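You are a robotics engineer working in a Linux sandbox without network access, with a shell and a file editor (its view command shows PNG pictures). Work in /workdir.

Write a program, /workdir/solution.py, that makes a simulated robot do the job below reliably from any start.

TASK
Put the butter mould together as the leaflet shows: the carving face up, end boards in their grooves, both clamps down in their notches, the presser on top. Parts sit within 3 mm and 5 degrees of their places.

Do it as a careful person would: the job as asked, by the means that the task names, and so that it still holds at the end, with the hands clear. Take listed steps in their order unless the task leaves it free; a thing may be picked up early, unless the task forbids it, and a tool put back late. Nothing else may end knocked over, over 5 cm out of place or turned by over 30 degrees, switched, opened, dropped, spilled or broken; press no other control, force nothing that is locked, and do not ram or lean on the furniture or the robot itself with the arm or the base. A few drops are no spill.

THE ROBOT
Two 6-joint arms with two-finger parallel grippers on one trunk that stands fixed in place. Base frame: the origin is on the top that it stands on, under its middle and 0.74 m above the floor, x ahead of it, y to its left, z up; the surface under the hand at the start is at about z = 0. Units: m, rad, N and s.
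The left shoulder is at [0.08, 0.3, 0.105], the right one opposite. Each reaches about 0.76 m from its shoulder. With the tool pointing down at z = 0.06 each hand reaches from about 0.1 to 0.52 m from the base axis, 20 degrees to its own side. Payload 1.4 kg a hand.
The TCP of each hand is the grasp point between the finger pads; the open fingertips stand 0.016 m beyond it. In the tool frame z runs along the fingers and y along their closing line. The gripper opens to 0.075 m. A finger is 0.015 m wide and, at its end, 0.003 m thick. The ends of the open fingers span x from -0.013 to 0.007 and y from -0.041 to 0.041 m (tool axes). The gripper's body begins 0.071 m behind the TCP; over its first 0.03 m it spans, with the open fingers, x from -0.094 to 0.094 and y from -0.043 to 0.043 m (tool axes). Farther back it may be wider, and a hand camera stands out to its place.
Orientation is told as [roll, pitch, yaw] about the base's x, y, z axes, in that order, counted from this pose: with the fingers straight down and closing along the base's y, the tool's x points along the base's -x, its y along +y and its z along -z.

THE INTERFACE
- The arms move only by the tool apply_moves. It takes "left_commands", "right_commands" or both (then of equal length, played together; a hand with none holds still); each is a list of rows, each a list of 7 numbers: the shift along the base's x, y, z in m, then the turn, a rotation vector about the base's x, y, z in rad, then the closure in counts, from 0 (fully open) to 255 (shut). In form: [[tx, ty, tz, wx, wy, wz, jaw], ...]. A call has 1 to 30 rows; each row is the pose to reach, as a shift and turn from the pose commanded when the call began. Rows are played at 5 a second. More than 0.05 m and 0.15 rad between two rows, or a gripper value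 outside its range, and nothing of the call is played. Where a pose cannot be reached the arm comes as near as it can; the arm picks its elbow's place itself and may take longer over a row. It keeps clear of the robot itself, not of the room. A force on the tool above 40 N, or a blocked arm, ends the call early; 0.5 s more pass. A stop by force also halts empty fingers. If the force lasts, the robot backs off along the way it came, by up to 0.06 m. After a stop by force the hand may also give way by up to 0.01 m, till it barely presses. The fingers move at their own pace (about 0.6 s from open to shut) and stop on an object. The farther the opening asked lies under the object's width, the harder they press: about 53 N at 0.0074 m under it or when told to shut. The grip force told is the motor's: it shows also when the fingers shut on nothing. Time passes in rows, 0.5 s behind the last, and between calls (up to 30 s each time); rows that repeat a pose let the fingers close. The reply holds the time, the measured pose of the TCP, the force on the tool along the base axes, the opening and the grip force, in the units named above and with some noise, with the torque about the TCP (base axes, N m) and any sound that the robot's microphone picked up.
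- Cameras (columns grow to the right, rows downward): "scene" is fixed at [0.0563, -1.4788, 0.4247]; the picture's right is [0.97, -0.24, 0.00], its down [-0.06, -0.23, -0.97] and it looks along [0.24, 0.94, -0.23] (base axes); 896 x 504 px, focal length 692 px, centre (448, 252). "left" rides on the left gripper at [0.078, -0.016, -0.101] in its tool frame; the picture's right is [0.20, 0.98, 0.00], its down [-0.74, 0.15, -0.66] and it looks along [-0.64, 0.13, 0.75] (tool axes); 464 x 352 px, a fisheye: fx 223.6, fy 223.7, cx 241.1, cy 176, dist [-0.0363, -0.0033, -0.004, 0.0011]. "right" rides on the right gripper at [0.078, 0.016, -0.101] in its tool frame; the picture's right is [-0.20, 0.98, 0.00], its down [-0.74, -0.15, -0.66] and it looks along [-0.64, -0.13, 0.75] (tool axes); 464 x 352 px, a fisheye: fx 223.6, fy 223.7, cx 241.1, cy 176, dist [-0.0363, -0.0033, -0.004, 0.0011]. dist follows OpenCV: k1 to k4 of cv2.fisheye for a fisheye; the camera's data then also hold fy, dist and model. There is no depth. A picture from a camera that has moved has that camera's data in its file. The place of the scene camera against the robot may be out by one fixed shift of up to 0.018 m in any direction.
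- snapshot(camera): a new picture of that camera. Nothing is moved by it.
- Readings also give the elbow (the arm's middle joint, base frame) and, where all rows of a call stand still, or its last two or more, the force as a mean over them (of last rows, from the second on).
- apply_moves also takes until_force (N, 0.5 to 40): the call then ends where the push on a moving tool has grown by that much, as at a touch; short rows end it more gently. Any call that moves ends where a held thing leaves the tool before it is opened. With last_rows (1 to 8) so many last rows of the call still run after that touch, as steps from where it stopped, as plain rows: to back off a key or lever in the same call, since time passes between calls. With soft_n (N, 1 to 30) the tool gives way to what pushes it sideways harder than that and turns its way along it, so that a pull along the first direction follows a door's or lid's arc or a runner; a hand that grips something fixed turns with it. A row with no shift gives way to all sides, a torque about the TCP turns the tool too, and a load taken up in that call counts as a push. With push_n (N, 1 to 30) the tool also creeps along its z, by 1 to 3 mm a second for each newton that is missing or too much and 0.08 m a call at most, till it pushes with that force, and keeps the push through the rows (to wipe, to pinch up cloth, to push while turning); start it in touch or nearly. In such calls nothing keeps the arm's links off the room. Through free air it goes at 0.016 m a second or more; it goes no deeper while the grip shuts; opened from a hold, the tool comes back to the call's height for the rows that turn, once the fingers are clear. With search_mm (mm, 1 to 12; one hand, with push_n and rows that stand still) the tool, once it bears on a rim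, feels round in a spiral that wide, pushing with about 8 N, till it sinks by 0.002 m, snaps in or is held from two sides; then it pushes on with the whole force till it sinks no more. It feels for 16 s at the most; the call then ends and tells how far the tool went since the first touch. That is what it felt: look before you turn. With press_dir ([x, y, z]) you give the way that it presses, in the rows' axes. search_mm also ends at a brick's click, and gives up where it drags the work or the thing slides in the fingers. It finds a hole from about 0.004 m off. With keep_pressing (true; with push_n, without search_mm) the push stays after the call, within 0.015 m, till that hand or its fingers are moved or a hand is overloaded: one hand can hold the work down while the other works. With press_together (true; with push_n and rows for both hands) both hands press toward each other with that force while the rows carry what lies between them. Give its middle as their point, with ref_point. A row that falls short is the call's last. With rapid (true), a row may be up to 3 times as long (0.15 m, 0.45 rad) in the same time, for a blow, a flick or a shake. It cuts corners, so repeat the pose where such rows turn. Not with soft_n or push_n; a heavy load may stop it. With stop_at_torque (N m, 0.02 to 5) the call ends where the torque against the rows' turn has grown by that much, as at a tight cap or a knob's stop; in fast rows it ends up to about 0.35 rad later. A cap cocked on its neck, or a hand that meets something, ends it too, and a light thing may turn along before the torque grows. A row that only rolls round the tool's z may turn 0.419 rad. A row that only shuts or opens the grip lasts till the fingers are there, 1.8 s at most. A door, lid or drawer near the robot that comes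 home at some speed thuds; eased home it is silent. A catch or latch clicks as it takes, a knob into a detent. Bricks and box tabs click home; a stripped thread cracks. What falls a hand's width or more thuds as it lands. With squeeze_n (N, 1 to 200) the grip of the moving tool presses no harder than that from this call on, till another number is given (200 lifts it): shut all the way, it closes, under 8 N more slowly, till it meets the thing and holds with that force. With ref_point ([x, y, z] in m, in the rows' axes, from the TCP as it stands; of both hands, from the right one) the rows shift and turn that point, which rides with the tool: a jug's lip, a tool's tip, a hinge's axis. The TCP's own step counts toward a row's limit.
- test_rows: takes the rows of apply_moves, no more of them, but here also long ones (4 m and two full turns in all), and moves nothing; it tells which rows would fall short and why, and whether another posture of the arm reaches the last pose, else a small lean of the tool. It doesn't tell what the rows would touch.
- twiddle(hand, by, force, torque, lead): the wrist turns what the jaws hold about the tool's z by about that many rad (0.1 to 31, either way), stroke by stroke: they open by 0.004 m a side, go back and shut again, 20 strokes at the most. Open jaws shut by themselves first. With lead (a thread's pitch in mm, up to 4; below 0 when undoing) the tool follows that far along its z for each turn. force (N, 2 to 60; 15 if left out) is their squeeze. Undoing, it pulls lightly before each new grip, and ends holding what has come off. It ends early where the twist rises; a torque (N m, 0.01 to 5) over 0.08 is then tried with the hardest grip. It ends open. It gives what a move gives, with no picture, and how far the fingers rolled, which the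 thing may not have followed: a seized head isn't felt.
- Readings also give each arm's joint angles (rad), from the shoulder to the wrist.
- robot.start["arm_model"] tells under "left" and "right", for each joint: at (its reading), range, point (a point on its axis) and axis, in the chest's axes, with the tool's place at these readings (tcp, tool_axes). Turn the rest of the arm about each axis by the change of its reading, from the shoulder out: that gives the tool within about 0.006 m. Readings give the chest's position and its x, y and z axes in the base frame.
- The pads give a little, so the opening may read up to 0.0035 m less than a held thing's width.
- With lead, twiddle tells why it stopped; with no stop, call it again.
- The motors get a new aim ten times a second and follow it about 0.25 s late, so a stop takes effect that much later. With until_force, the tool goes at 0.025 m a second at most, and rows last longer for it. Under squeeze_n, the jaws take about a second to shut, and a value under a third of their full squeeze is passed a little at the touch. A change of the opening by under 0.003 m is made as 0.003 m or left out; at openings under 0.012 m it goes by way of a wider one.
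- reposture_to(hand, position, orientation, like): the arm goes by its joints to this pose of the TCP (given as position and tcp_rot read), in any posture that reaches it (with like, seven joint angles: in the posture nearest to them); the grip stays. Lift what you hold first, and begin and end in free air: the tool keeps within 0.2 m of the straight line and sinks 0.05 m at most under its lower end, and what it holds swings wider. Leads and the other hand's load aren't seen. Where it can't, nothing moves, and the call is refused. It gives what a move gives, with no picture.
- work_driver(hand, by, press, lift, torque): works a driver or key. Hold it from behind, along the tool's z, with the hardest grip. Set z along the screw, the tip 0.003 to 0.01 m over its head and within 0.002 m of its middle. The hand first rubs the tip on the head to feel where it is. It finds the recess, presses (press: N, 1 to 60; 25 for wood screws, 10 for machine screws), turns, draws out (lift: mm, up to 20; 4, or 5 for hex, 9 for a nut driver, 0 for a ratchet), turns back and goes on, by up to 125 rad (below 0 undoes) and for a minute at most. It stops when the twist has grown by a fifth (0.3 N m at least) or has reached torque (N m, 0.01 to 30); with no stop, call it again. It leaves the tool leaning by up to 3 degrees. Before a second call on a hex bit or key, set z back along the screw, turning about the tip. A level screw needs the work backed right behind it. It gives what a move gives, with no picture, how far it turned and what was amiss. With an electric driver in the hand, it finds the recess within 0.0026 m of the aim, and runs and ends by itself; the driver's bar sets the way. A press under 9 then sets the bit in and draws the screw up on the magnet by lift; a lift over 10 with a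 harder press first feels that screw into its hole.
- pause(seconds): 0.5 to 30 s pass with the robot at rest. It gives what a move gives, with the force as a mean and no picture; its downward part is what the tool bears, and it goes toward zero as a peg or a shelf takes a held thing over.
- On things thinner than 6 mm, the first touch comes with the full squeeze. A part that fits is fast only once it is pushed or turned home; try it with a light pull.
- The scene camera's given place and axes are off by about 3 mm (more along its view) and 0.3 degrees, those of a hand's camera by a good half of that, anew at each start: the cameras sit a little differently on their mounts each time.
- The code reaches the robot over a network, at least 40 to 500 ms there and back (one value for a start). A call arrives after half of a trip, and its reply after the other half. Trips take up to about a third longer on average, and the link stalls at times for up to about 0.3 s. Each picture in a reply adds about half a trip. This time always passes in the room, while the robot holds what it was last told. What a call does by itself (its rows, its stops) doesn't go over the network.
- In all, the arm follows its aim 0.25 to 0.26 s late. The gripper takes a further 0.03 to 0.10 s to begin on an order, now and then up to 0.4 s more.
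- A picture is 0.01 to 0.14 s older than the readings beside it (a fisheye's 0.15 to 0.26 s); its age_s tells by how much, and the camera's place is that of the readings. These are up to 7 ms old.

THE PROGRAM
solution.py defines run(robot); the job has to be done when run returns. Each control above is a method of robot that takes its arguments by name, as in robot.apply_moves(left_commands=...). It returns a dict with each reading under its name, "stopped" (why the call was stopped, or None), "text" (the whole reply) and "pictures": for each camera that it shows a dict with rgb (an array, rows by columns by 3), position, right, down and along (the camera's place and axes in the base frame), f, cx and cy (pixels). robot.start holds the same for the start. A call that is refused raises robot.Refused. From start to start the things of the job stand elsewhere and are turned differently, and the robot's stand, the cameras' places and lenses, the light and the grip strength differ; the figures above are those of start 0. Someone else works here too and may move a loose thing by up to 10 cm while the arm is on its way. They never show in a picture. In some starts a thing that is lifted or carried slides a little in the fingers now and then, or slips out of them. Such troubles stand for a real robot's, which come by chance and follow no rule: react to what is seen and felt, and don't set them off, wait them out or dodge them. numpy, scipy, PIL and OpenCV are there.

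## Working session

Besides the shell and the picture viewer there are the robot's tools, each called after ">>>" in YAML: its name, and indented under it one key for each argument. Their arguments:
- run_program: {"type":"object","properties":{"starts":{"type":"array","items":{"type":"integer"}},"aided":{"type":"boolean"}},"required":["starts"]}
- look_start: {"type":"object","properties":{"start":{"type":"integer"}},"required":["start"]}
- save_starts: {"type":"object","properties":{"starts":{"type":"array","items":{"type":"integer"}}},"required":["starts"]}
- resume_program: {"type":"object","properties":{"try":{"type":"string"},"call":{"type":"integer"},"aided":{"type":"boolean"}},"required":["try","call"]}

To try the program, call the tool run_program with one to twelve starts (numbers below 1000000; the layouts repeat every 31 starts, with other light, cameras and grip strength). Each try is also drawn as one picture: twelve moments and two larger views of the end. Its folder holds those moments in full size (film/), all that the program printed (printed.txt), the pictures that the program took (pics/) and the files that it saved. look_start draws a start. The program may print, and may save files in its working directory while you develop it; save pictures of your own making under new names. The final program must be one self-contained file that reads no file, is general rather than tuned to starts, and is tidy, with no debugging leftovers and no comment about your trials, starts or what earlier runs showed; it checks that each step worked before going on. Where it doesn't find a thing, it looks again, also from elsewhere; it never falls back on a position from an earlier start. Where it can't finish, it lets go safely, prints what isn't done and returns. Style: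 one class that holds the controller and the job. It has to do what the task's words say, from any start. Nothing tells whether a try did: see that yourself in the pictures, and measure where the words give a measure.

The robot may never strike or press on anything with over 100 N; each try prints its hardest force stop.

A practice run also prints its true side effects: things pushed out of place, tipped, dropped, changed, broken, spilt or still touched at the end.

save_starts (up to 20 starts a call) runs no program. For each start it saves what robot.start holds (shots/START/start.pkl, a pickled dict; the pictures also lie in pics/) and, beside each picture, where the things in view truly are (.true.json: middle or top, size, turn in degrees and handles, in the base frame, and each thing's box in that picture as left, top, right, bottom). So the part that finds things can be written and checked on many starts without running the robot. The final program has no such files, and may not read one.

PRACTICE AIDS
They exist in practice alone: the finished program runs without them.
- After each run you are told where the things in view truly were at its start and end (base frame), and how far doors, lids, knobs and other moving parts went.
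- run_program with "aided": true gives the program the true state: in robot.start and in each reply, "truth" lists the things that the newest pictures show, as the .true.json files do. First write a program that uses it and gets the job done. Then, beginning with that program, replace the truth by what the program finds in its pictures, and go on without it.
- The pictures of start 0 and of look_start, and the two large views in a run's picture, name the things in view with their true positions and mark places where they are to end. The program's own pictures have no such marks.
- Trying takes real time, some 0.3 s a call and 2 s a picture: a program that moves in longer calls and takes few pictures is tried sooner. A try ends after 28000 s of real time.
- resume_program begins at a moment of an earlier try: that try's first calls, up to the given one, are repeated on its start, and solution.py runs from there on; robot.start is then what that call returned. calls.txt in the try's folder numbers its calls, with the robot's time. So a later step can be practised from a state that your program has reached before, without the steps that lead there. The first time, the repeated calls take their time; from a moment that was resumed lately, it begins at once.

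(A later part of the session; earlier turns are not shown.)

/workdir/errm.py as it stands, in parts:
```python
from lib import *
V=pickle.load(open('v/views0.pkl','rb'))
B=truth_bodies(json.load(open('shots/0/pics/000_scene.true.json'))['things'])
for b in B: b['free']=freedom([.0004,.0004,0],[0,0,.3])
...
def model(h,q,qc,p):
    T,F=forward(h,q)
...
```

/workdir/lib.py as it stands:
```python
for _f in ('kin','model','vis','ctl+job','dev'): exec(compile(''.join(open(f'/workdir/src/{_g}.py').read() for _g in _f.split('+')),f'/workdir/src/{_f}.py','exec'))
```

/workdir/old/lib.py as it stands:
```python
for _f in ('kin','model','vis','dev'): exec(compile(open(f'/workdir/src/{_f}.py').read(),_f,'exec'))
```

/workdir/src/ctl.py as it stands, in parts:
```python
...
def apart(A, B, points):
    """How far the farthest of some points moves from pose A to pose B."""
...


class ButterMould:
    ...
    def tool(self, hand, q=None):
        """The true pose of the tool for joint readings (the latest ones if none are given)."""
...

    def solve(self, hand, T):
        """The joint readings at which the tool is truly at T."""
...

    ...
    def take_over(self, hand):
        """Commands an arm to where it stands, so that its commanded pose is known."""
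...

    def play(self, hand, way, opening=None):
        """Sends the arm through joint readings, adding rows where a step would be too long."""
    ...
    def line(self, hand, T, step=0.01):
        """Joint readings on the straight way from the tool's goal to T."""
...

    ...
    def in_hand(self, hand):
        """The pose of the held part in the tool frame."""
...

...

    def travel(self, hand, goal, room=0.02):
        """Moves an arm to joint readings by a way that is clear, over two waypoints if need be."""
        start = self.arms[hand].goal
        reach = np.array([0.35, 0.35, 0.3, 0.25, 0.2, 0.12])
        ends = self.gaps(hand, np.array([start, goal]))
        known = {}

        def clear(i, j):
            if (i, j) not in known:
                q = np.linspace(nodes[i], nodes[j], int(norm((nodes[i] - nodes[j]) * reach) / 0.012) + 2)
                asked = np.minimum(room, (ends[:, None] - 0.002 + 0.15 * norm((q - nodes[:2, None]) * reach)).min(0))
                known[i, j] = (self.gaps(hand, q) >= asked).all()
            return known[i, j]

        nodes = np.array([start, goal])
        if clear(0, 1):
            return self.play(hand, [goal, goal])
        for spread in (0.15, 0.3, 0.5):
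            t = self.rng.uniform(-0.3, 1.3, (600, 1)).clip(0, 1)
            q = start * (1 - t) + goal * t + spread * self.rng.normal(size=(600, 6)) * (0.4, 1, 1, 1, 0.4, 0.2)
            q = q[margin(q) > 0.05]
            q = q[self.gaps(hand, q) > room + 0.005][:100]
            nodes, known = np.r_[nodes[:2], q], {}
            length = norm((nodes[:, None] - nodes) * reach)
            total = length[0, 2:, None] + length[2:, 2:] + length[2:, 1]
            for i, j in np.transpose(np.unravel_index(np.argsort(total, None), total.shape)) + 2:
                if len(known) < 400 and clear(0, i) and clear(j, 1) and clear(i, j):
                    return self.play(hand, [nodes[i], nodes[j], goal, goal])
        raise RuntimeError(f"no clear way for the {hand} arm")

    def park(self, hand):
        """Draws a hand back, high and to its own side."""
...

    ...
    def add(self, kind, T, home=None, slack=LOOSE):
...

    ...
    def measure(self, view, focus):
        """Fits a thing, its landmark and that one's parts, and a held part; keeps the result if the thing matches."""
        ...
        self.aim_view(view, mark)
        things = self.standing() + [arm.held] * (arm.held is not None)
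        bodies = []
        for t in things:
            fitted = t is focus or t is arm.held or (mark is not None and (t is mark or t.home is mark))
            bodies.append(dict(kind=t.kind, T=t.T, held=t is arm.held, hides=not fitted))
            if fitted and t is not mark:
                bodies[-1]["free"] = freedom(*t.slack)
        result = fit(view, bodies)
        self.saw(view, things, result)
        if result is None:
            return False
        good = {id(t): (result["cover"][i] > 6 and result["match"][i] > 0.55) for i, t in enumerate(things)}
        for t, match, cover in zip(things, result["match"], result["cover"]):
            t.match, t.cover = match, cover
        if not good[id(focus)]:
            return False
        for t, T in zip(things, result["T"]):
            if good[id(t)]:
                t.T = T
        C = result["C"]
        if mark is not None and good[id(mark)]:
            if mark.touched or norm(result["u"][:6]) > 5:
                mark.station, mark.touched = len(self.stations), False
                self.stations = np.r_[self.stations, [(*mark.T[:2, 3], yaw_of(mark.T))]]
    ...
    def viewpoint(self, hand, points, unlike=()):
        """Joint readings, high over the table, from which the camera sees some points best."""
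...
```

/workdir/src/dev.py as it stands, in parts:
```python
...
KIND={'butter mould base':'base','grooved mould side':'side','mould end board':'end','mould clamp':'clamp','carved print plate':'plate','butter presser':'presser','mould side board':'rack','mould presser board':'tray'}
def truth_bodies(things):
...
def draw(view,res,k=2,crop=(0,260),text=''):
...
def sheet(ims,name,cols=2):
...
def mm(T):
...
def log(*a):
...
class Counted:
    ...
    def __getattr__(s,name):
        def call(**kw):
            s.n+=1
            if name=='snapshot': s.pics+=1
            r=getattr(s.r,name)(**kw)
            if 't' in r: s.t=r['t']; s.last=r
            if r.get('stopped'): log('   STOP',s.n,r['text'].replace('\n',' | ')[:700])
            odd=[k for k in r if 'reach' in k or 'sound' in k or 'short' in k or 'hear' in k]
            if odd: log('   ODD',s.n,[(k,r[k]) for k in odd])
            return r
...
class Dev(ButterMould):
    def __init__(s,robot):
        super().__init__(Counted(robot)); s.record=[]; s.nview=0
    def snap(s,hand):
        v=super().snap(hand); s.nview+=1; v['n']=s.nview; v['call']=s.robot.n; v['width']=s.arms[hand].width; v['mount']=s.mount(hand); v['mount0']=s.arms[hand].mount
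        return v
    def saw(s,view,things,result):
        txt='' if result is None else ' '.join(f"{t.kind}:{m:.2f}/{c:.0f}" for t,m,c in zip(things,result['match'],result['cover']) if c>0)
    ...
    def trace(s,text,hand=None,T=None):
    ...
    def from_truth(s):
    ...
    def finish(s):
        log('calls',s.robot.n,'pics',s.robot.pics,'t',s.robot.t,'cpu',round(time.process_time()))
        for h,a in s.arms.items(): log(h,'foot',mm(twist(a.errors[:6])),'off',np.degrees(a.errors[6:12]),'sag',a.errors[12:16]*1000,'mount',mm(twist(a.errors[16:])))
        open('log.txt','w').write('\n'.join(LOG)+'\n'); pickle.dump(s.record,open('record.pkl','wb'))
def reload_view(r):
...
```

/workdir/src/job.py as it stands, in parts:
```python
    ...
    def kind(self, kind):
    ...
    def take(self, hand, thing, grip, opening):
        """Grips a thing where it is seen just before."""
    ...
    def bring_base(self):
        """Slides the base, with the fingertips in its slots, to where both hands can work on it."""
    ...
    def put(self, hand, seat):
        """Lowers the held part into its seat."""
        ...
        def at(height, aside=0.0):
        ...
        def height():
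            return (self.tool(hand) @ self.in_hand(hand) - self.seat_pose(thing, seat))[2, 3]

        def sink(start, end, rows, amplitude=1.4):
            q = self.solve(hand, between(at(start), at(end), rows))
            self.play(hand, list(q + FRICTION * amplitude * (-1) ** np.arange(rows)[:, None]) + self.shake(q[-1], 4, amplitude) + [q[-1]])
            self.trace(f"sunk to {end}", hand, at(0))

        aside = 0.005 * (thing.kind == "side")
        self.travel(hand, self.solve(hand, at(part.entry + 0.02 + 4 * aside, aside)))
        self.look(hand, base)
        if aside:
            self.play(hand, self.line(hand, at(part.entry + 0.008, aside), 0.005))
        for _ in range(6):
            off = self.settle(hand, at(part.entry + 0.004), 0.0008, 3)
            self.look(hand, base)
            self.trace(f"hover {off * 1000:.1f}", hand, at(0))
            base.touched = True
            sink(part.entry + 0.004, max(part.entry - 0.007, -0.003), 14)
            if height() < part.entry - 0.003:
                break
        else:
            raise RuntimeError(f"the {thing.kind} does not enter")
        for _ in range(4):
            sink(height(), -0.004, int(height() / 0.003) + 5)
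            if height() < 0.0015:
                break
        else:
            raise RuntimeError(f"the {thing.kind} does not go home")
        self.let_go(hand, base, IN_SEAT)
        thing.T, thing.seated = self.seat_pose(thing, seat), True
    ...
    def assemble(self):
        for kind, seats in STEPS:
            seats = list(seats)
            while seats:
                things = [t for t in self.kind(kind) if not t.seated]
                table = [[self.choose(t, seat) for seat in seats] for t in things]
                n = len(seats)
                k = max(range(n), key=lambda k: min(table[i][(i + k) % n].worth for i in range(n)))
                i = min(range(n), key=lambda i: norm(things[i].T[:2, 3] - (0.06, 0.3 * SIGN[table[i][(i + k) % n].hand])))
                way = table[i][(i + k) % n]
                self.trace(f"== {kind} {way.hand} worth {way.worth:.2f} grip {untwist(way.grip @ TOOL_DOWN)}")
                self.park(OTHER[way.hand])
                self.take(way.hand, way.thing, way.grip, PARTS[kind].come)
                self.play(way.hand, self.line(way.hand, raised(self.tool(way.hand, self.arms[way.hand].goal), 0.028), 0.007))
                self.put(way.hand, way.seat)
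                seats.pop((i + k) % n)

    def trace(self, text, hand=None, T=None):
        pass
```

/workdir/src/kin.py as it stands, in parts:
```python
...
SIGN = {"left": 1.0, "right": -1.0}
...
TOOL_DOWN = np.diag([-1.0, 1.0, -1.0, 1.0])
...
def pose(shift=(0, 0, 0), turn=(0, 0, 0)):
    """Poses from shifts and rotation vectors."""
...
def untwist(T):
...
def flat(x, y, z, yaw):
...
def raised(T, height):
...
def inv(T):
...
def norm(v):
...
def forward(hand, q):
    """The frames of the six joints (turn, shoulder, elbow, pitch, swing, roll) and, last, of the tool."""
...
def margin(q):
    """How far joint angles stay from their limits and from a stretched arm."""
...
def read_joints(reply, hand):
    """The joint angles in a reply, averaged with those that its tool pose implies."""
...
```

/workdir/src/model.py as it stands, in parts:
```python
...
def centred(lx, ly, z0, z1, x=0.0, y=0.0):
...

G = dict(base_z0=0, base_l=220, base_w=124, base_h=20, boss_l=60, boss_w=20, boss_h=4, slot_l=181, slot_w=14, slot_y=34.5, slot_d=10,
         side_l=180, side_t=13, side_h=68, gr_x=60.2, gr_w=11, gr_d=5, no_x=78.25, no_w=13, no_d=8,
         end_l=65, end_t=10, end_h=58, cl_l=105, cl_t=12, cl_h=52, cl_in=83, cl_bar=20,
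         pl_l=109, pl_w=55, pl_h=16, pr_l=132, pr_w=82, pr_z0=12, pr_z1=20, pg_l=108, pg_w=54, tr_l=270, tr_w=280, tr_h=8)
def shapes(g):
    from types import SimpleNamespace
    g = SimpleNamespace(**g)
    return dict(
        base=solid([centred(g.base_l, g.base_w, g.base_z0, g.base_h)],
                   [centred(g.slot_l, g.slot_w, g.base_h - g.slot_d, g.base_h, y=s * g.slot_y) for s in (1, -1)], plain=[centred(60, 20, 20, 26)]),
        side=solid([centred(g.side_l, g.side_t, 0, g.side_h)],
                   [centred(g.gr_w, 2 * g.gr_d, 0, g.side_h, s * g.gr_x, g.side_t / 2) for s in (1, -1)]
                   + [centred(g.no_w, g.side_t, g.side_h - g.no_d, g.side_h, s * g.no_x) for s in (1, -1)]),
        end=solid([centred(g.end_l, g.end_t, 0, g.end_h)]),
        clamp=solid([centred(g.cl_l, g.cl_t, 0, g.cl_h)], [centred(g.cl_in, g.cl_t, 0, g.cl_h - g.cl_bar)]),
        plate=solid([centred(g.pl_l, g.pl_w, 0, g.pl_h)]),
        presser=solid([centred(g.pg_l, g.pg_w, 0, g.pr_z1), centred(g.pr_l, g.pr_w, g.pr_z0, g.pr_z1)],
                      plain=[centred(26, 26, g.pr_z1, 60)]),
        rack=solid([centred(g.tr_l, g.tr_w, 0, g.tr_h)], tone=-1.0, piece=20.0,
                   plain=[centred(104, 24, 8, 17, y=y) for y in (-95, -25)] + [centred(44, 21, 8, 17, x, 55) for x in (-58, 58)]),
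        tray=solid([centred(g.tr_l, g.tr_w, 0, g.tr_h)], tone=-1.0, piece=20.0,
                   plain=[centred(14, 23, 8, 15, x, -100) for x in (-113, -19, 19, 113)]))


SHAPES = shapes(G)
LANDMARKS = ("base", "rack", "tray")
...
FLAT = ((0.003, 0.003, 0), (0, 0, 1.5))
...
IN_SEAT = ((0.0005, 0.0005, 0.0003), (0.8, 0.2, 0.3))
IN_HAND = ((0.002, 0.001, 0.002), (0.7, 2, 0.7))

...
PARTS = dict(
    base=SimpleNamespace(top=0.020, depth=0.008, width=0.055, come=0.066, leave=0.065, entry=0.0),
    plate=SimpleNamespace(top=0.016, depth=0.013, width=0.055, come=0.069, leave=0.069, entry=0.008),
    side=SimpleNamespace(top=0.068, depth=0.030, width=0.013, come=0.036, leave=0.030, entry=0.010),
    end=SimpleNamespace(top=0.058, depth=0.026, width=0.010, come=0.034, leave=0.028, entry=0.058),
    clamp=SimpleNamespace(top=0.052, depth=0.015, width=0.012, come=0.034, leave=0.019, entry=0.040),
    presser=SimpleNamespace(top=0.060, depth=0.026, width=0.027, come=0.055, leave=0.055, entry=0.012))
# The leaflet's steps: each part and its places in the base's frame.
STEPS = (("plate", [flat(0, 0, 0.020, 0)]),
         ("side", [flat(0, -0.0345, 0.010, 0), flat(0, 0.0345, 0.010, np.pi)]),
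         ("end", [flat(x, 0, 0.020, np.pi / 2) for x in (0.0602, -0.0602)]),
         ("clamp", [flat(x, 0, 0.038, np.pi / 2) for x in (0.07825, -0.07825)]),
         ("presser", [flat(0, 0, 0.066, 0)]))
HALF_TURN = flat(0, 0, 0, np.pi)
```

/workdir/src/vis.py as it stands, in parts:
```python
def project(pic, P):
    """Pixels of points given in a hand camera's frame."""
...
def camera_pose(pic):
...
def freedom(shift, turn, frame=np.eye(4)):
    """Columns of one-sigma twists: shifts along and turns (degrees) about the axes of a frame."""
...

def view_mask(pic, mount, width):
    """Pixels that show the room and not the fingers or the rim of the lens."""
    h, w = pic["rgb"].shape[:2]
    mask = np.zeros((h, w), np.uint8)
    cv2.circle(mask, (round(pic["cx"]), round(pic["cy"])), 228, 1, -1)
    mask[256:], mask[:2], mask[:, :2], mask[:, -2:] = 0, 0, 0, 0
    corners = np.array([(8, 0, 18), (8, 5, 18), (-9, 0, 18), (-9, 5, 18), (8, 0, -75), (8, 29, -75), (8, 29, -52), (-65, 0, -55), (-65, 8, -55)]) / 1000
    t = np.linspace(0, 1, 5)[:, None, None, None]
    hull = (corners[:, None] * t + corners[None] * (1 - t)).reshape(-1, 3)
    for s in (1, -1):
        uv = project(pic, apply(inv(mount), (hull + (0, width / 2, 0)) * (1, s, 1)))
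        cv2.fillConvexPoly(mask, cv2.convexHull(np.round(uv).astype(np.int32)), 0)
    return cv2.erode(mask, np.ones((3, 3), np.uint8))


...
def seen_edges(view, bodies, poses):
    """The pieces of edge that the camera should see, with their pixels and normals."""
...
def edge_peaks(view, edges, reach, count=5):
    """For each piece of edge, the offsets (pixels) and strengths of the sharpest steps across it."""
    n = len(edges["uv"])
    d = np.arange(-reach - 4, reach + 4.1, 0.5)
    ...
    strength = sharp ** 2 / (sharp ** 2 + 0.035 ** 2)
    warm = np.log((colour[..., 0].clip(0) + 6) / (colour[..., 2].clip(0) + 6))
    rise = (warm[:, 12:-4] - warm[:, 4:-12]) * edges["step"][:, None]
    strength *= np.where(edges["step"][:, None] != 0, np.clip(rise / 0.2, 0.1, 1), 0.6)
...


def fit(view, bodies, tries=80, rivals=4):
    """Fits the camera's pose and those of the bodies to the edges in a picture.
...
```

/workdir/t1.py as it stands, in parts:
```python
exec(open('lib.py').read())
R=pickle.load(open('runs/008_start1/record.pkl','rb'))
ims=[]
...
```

View /workdir/v/a.png

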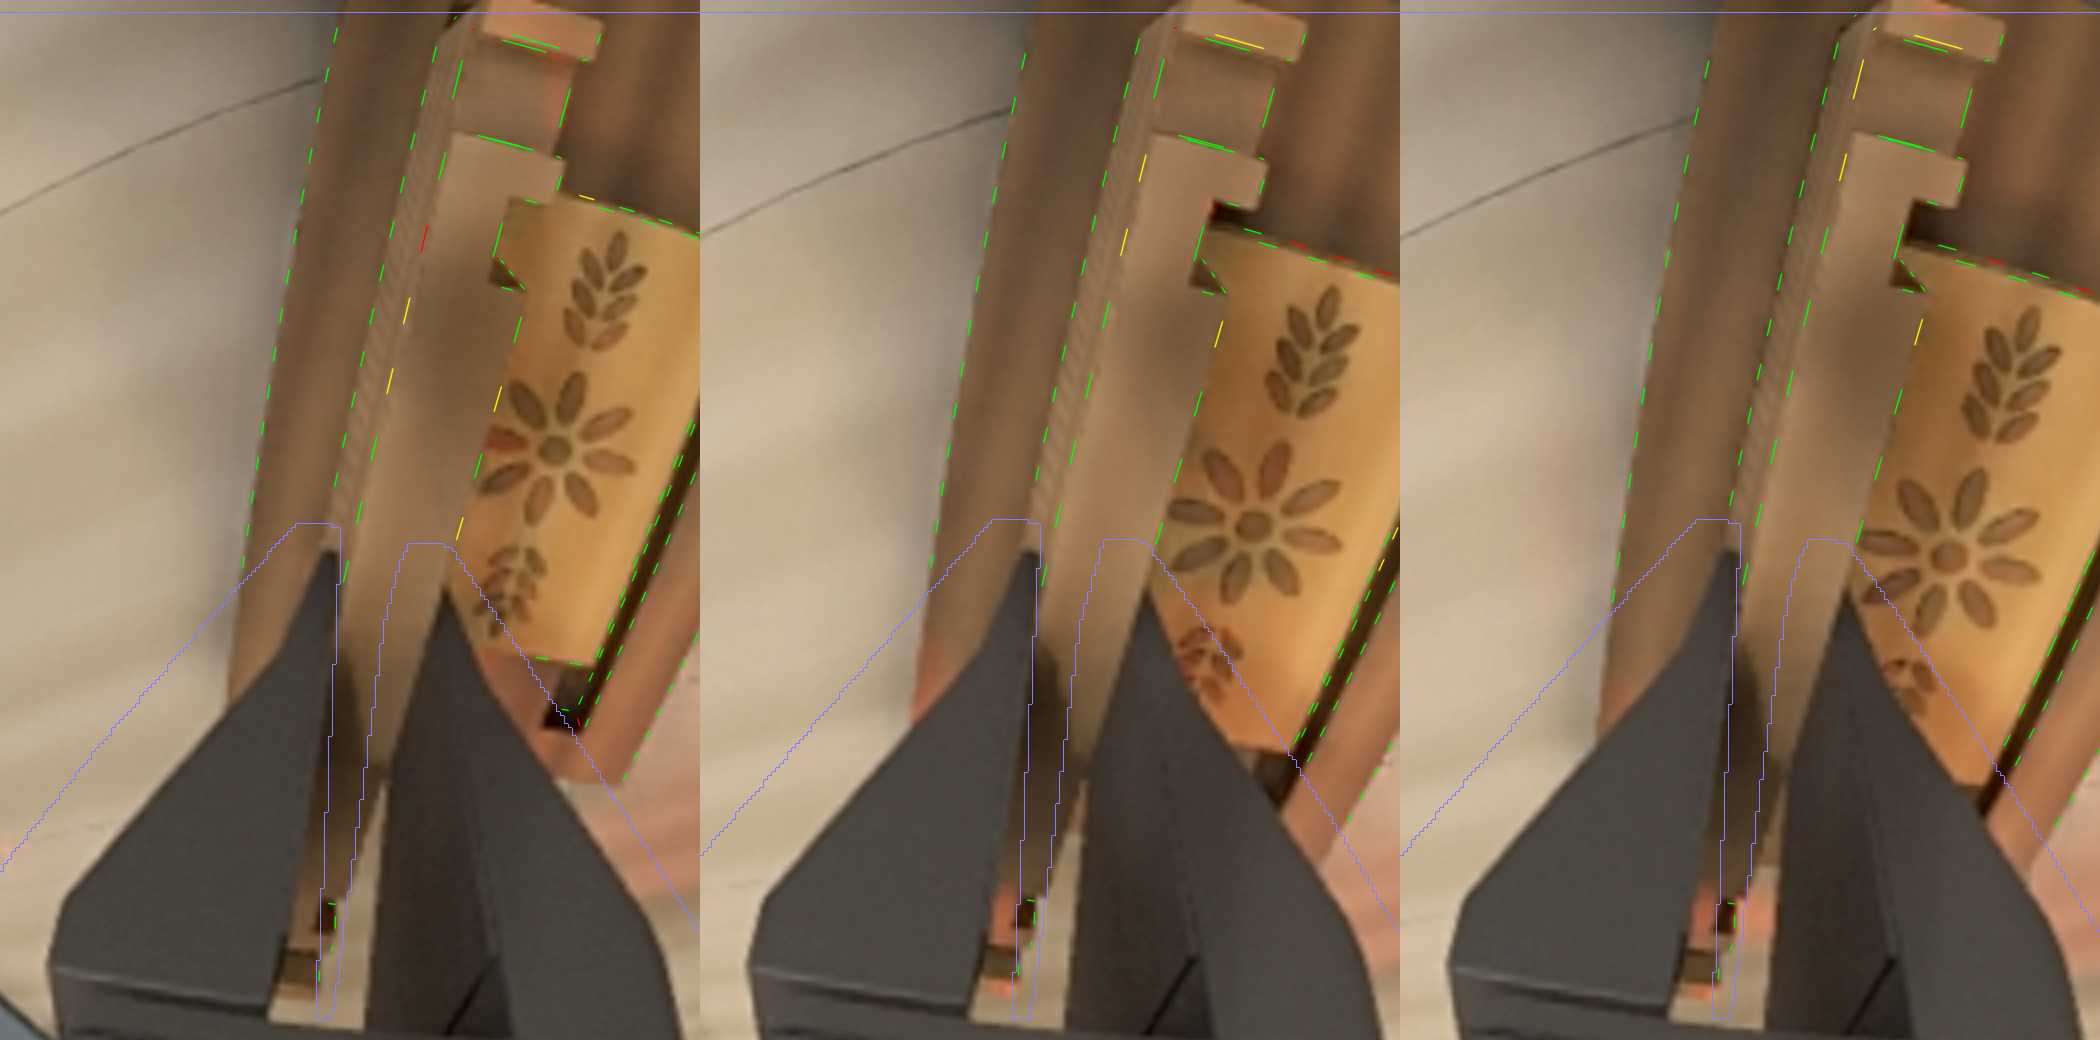

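```bash
cd /workdir && cat > calib.py <<'EOF'
import sys,glob
exec(open('lib.py').read())
def calibrate(data,G,iters=4,prior={},keys=None):
    keys=keys or list(G); G0=dict(G)
    known='base_l base_w side_l side_t side_h end_l end_t end_h cl_l cl_t cl_h pl_l pl_w pl_h pr_l pr_w tr_l tr_w tr_h'.split()
    sig=np.array([prior.get(k,0.2 if k in known else 3) for k in keys])
    for it in range(iters):
        S=shapes(G); SHAPES.update(S)
        D={}
        for k in keys:
            for e in (1e-3,-1e-3):
                S2=shapes({**G,k:G[k]+e})
                if all(S2[n]['mid'].shape==S[n]['mid'].shape for n in S): break
            D[k]={n:(S2[n]['mid']-S[n]['mid'])/e for n in S}
        H=np.diag(1/sig**2); g=-np.array([G[k]-G0[k] for k in keys])/sig**2; tot=0; rs=[]
        for view,B in data:
            r=fit(view,B,20,1)
            if r is None: continue
            poses=[T if b.get('held') else inv(r['C'])@T for b,T in zip(B,r['T'])]
            E=seen_edges(view,B,poses); E0=r['edges']
            ix={(o,i):n for n,(o,i) in enumerate(zip(E0['owner'],E0['index']))}; sel=np.array([ix.get(k,-1) for k in zip(E['owner'],E['index'])])
            off,st=edge_peaks(view,E,5,3); s=1.5 if it<2 else 0.7
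            near=st*np.exp(-.5*(off/s)**2); t=near.sum(1)+1e-12
            w=E['weight']*t/(t+.25)/.49*np.minimum(1,(0.25/norm(E['P']))**4)*(sel>=0); res=(near*off).sum(1)/t
            gr=np.stack([((project(view['pic'],E['P']+d)-E['uv'][:,2])*E['normal']).sum(1) for d in np.eye(3)*1e-5],1)/1e-5
            JG=np.zeros((len(w),len(keys)))
            for i,b in enumerate(B):
                m=E['owner']==i; T=poses[i]
                for j,k in enumerate(keys): JG[m,j]=((D[k][b['kind']][E['index'][m]]@T[:3,:3].T)*gr[m]).sum(1)
            J=r['J'][sel]; A=(J.T*w)@J+np.eye(J.shape[1]); Bm=(J.T*w)@JG
            H+=(JG.T*w)@JG-Bm.T@np.linalg.solve(A,Bm); g+=(JG.T*w)@res-Bm.T@np.linalg.solve(A,(J.T*w)@res-r['u']); tot+=r['score']; rs.append(np.sqrt((w*res**2).sum()/w.sum()))
        d=np.linalg.solve(H,g)
        for k,x in zip(keys,d): G[k]+=x
        print(it,tot,np.mean(rs))
    print(', '.join('%s %.2f(%.2f)'%(k,G[k],s) for k,s in zip(keys,np.sqrt(np.diag(np.linalg.inv(H))))))
    SHAPES.update(shapes(G))
def records(pats,want):
    data=[]
    for f in sum([sorted(glob.glob(p+'/record.pkl')) for p in pats],[]):
        seen=set()
        for r in pickle.load(open(f,'rb')):
            if r['res'] is None or r['view']['n'] in seen or not want(r): continue
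            seen.add(r['view']['n'])
            v=reload_view(r); v['C']=r['res']['C']; v['free']=freedom([.003]*3,[1]*3)
            B=[dict(kind=k,T=T,held=h,free=freedom((.003,.003,0),(0,0,1)) if k in LANDMARKS else freedom((.002,.002,.003),(1,1,1))) for (k,T0,sl,h),T in zip(r['things'],r['res']['T'])]
            data.append((v,B))
    return data
if __name__=='__main__':
    data=records(['runs/007_*','runs/008_*'],lambda r:'base:0.9' in r['text'] or 'base:1' in r['text'])
    print(len(data))
    calibrate(data,G,4,keys='base_z0 base_h base_l base_w slot_d slot_l slot_w slot_y'.split())
    ims=[draw(data[i][0],fit(*data[i]),k=4,crop=(20,240))[:,100:1700] for i in (1,12)]
    sheet(ims,'v/a.png',1)
EOF
python3 calib.py
```

```text
22
0 2803.225948134691 0.41281357707442723
1 2814.4876166486333 0.4036959913584248
2 2813.4503877093803 0.2560036145054022
3 2823.329827843767 0.2557399937527775
base_z0 0.16(1.18), base_h 20.12(0.17), base_l 220.05(0.18), base_w 124.08(0.14), slot_d 10.42(0.14), slot_l 181.47(0.31), slot_w 13.84(0.05), slot_y 34.59(0.04)
```

View /workdir/v/a.png

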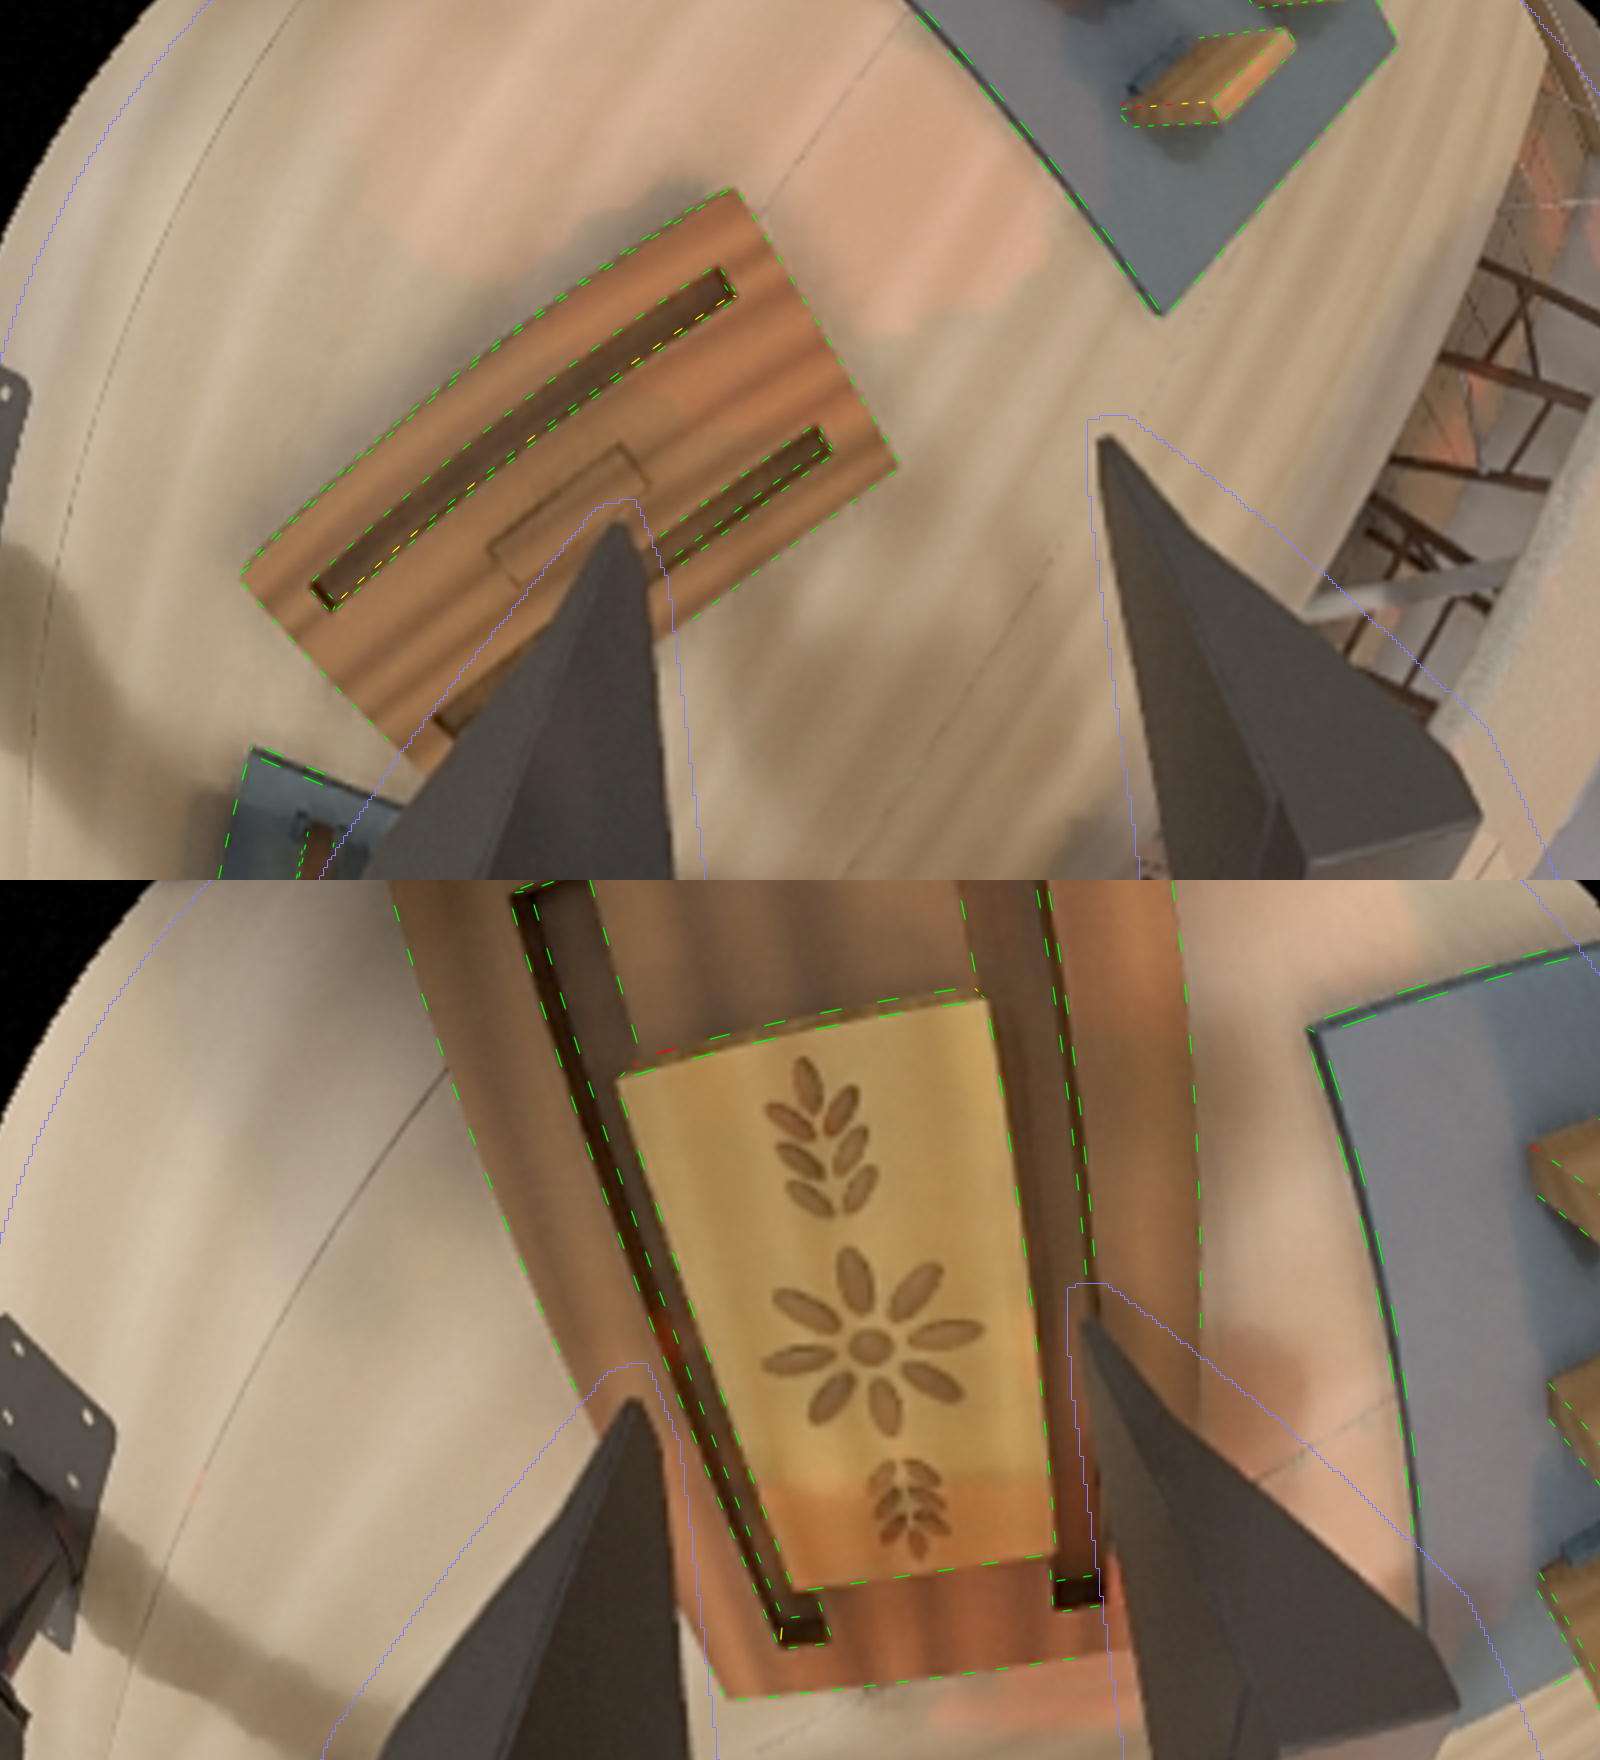

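```bash
cd /workdir && cat > t1.py <<'EOF'
exec(open('calib.py').read().split("if __name__")[0])
data=records(['runs/008_start1'],lambda r:'base:0.99/110' in r['text'])
v,B=data[0];r=fit(v,B);K=[b['kind'] for b in B]
print(mm(inv(r['T'][K.index('base')])@r['T'][K.index('plate')]))
V=pickle.load(open('v/views0.pkl','rb'))
B=truth_bodies(json.load(open('shots/0/pics/000_scene.true.json'))['things'])
for b in B: b['free']=freedom([.001,.001,0],[0,0,.5])
def mkview(v):
    h=v['hand'];pic=v['pic'];C=camera_pose(pic);tool=forward(h,read_joints(v['r'],h))[-1];mount=inv(tool)@C
    return dict(pic=pic,image=pic['rgb'].astype(np.float32),mask=view_mask(pic,mount,v['r'][h+'_width']),C=C,free=freedom([.006]*3,[3]*3,inv(mount)))
data=[(mkview(v),B) for v in V[:25]]
for v,B in data: v['C']=fit(v,B)['C']
calibrate(data,G,4,keys='base_z0 base_h base_l base_w slot_d slot_l slot_w slot_y'.split())
sheet([draw(data[i][0],fit(*data[i]),k=4,crop=(20,240))[:,100:1700] for i in (0,5)],'v/a.png',1)
EOF
python3 t1.py
```

```text
[-0.04 -0.19 19.86 -0.25 -0.15  0.28]
0 3513.439803426957 0.3765998214907431
1 3530.060906592668 0.369337817367007
2 3528.0815262857595 0.2504342604919326
3 3536.2518128773477 0.2462101548507251
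base_z0 1.66(0.36), base_h 21.13(0.27), base_l 219.92(0.18), base_w 123.92(0.14), slot_d 10.18(0.15), slot_l 181.02(0.34), slot_w 13.76(0.07), slot_y 34.54(0.05)
```

```bash
cd /workdir && python3 - <<'EOF'
s=open('src/model.py').read()
s=s.replace("base_z0=0, base_l=220, base_w=124, base_h=20","base_z0=2, base_l=220, base_w=124, base_h=22").replace("plain=[centred(60, 20, 20, 26)]","plain=[centred(60, 20, 22, 28)]")
s=s.replace("base=SimpleNamespace(top=0.020","base=SimpleNamespace(top=0.022")
s=s.replace("flat(0, 0, 0.020, 0)","flat(0, 0, 0.022, 0)").replace(", 0.010, 0), flat(0, 0.0345, 0.010,",", 0.012, 0), flat(0, 0.0345, 0.012,").replace("flat(x, 0, 0.020,","flat(x, 0, 0.022,").replace("flat(x, 0, 0.038,","flat(x, 0, 0.040,").replace("flat(0, 0, 0.066, 0)","flat(0, 0, 0.068, 0)")
s=s.replace("depth=0.013, width=0.055, come=0.069, leave=0.069, entry=0.008","depth=0.0145, width=0.055, come=0.069, leave=0.069, entry=0.007")
s=s.replace("depth=0.030, width=0.013","depth=0.036, width=0.013").replace("depth=0.026, width=0.010","depth=0.034, width=0.010").replace("depth=0.015, width=0.012","depth=0.020, width=0.012")
s=s.replace("IN_HAND = ((0.002, 0.001, 0.002), (0.7, 2, 0.7))","IN_HAND = ((0.0007, 0.001, 0.0007), (0.5, 0.5, 0.5))\nSLID = ((0.004, 0.001, 0.01), (0.5, 5, 0.5))")
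open('src/model.py','w').write(s)

s=open('src/vis.py').read()
s=s.replace('''    mask[256:], mask[:2], mask[:, :2], mask[:, -2:] = 0, 0, 0, 0
''','''    mask[256:], mask[:2], mask[:, :2], mask[:, -2:] = 0, 0, 0, 0
    fingers = np.zeros((h, w), np.uint8)
''')
s=s.replace('''astype(np.int32)), 0)
    return cv2.erode(mask, np.ones((3, 3), np.uint8))''','''astype(np.int32)), 1)
    core = cv2.erode(fingers, np.ones((1, 29), np.uint8))
    smooth = cv2.blur(pic["rgb"].astype(np.float32), (3, 3))
    warm, light = warmth(smooth), smooth.sum(-1)
    plain = core & mask > 0
    other = (warm > np.median(warm[plain]) + 0.35) | (light > 2 * np.median(light[plain]))
    return cv2.erode(mask & ~(core | fingers & ~other), np.ones((3, 3), np.uint8))''')
s=s.replace('''def view_mask(''','''def warmth(colour):
    """How much redder than blue colours are: most for wood, least for the trays."""
    return np.log((colour[..., 0].clip(0) + 6) / (colour[..., 2].clip(0) + 6))


def view_mask(''')
s=s.replace("warm = np.log((colour[..., 0].clip(0) + 6) / (colour[..., 2].clip(0) + 6))\n    rise","warm = warmth(colour)\n    rise")
open('src/vis.py','w').write(s)

s=open('src/ctl.py').read()
s=s.replace('''        result = fit(view, bodies)
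        self.saw''','''        result = fit(view, bodies)
        if arm.held is not None and result is not None:
            pads = inv(self.in_hand(hand))
            bodies[-1]["free"] = freedom(*SLID, pose(pads[:3, 3]))
            slid = fit(view, bodies, 200, 6)
            if slid and slid["score"] > result["score"] + 1 and apart(slid["T"][-1], arm.held.T, SHAPES[arm.held.kind]["corners"]) > 0.002:
                self.trace(f"slid {untwist(inv(arm.held.T) @ slid['T'][-1]) * np.r_[[1000] * 3, [57.3] * 3]} {slid['score'] - result['score']:.1f}")
                result = slid
        self.saw''')
s=s.replace('''        start = self.arms[hand].goal
''','''        start, room = self.arms[hand].goal, 0.02 if self.arms[hand].held is None else 0.03
''').replace("def travel(self, hand, goal, room=0.02)","def travel(self, hand, goal)")
open('src/ctl.py','w').write(s)

s=open('src/job.py').read()
s=s.replace('''        self.travel(hand, self.solve(hand, at(part.entry + 0.02 + 4 * aside, aside)))
''','''        hover = self.solve(hand, np.array([at(part.entry + up + 3 * aside, aside) for up in (0.03, 0.025, 0.02, 0.015)]))
        self.travel(hand, hover[np.argmax(np.minimum(margin(hover), 0.06))])
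''')
s=s.replace('''            if height() < part.entry - 0.003:
                break
''','''            if height() < part.entry - 0.003:
                break
            arm.bias *= 0.5
''')
s=s.replace('''                self.take(way.hand, way.thing, way.grip, PARTS[kind].come)
                self.play(way.hand, self.line(way.hand, raised(self.tool(way.hand, self.arms[way.hand].goal), 0.028), 0.007))
                self.put(way.hand, way.seat)
                seats.pop((i + k) % n)''','''                try:
                    self.take(way.hand, way.thing, way.grip, PARTS[kind].come)
                    self.play(way.hand, self.line(way.hand, raised(self.tool(way.hand, self.arms[way.hand].goal), 0.028), 0.007))
                    self.put(way.hand, way.seat)
                    seats.pop((i + k) % n)
                except RuntimeError as trouble:
                    self.recover(way.hand, way.thing, trouble)''')
open('src/job.py','w').write(s)

s=open('src/dev.py').read()
s=s.replace("            if 't' in r:","            if 'truth' in r and name=='snapshot': s.truth=r['truth']\n            if 't' in r:")
s=s.replace("log('   STOP',s.n,r['text'].replace('\\n',' | ')[:700])","log('   STOP',s.n,r['stopped'],[r[h+'_position'] for h in SIGN])")
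s=s.replace("v['mount0']=s.arms[hand].mount","v['mount0']=s.arms[hand].mount; v['truth']=getattr(s.robot,'truth',None)")
s=s.replace("        return v\n","        s.views.append({k:x for k,x in v.items() if k!='image'})\n        return v\n",1).replace("s.nview=0","s.nview=0; s.views=[]")
s=s.replace("pickle.dump(s.record,open('record.pkl','wb'))","pickle.dump(s.record,open('record.pkl','wb')); pickle.dump(s.views[:4],open('survey.pkl','wb'))")
open('src/dev.py','w').write(s)
EOF
cat > src/exp5.py <<'EOF'
def disc(x,y,r=0.2):
    return np.array([(x+a,y+b,0) for a in np.linspace(-r,r,7) for b in np.linspace(-r,r,7) if np.hypot(a,b)<1.1*r])
class Aided(Dev):
    troubles=0
    def recover(s,hand,thing,trouble):
        log('TROUBLE',trouble); s.troubles+=1; arm=s.arms[hand]
        if s.troubles>3: raise trouble
        if arm.held is not None:
            if arm.width>0.004: raise trouble
            thing.T=s.tool(hand)@s.in_hand(hand); thing.T[2,3]=0; arm.held=None; arm.bias*=0
        s.play(hand,[arm.goal],0.075)
        s.travel(hand,s.viewpoint(hand,disc(*thing.T[:2,3],0.15)))
        v=s.snap(hand); s.saw(v,[],None); tr=s.robot.truth; tr=tr['things'] if isinstance(tr,dict) else tr
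        for t in tr:
            k=KIND.get(t['name'])
            if k is None: continue
            b=truth_bodies([t])[0]; mine=min(s.kind(k),key=lambda m:norm(m.T[:2,3]-b['T'][:2,3]))
            if mine is thing or norm(mine.T[:2,3]-b['T'][:2,3])>0.025:
                log('   truly',t)
                if t['tilt']>20: raise trouble
                move=b['T']@inv(mine.T)
                for c in s.things:
                    if c.home is mine: c.T=move@c.T
                mine.T=b['T']; mine.touched=True; mine.slack=FLAT if k in LANDMARKS else ((.006,.006,.005),(8,8,3)) if t['tilt'] else ((.006,.006,.001),(1,1,3))
                s.measure(v,mine)
def run(robot):
    s=Aided(robot)
    try:
        M=s.from_truth()
        for hand in SIGN: s.take_over(hand)
        for hand,spots in (('left',[(0.37,0.55),(0.33,0.22)]),('right',[(0.33,-0.44),(0.28,-0.13)])):
            for xy in spots:
                s.travel(hand,s.viewpoint(hand,disc(*xy)))
                v=s.snap(hand)
                for m in sorted(M.values(),key=lambda m:norm(m.T[:2,3]-xy)):
                    if norm(m.T[:2,3]-xy)<0.33: s.measure(v,m)
            if hand=='left': s.park(hand)
        try: s.bring_base()
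        except RuntimeError as e:
            s.recover('right' if M['base'].T[1,3]<0.05 else 'left',M['base'],e); s.bring_base()
        s.assemble()
        for h in SIGN: s.park(h)
    except Exception: log(traceback.format_exc()[-600:]); print(traceback.format_exc().split('\n')[-2])
    s.finish()
EOF
./mk.sh kin model vis ctl job dev exp5
cat > t1.py <<'EOF'
exec(open('lib.py').read())
R=pickle.load(open('runs/008_start1/record.pkl','rb'))
ims=[]
T0=[T for k,T,sl,h in R[12]['things'] if h][0]
for i in (12,13,14):
    r=R[i];v=reload_view(r)
    B=[dict(kind=k,T=T0 if h else T,held=h,hides=not(h or k in('base','plate'))) for k,T,sl,h in r['things']]
    for b in B:
        if b['held']: b['free']=freedom(*SLID,pose((0,0,.05)))
        if b['kind']=='plate': b['free']=freedom(*IN_SEAT); b['T']=raised(b['T'],.002)
    t=time.time();res=fit(v,B,200,6)
    c=res['cov'][-6:,-6:];F=B[-1]['free']
    print(i,mm(inv(v['mount']@res['T'][-1])@TOOL_DOWN),res['match'][-1],np.sqrt(np.diag(F@c@F.T))*np.r_[[1000]*3,[57]*3],time.time()-t)
    ib=[b['kind'] for b in B].index('base'); print('   rel base',mm(inv(res['T'][ib])@res['C']@res['T'][-1]))
    ims.append(draw(v,res,3,(0,260))[:,400:1000])
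sheet(ims,'v/a.png',3)
EOF
python3 t1.py
```

```text
12 [ 0.53 -1.42 66.27 -0.41  1.94  0.05] 0.7087236062942491 [0.66 0.19 0.73 0.18 0.51 0.12] 0.6442031860351562
   rel base [  8.88 -37.97  43.48   0.78  -1.75  -0.69]
13 [-0.13 -1.72 65.5  -0.45  0.6   0.05] 0.7254580475329063 [0.66 0.19 0.72 0.18 0.5  0.12] 0.5959186553955078
   rel base [  0.55 -36.39  23.69  -2.04   0.68  -0.03]
14 [-0.11 -1.8  65.92 -0.45  1.65  0.12] 0.7673435944385032 [0.63 0.31 0.69 0.27 0.49 0.13] 0.6330854892730713
   rel base [ -0.71 -34.13  13.22  -0.43   0.46   0.09]
numpy/_core/fromnumeric.py:3860: RuntimeWarning: Mean of empty slice.
  return _methods._mean(a, axis=axis, dtype=dtype,
numpy/_core/_methods.py:144: RuntimeWarning: invalid value encountered in divide
  ret = ret.dtype.type(ret / rcount)
```

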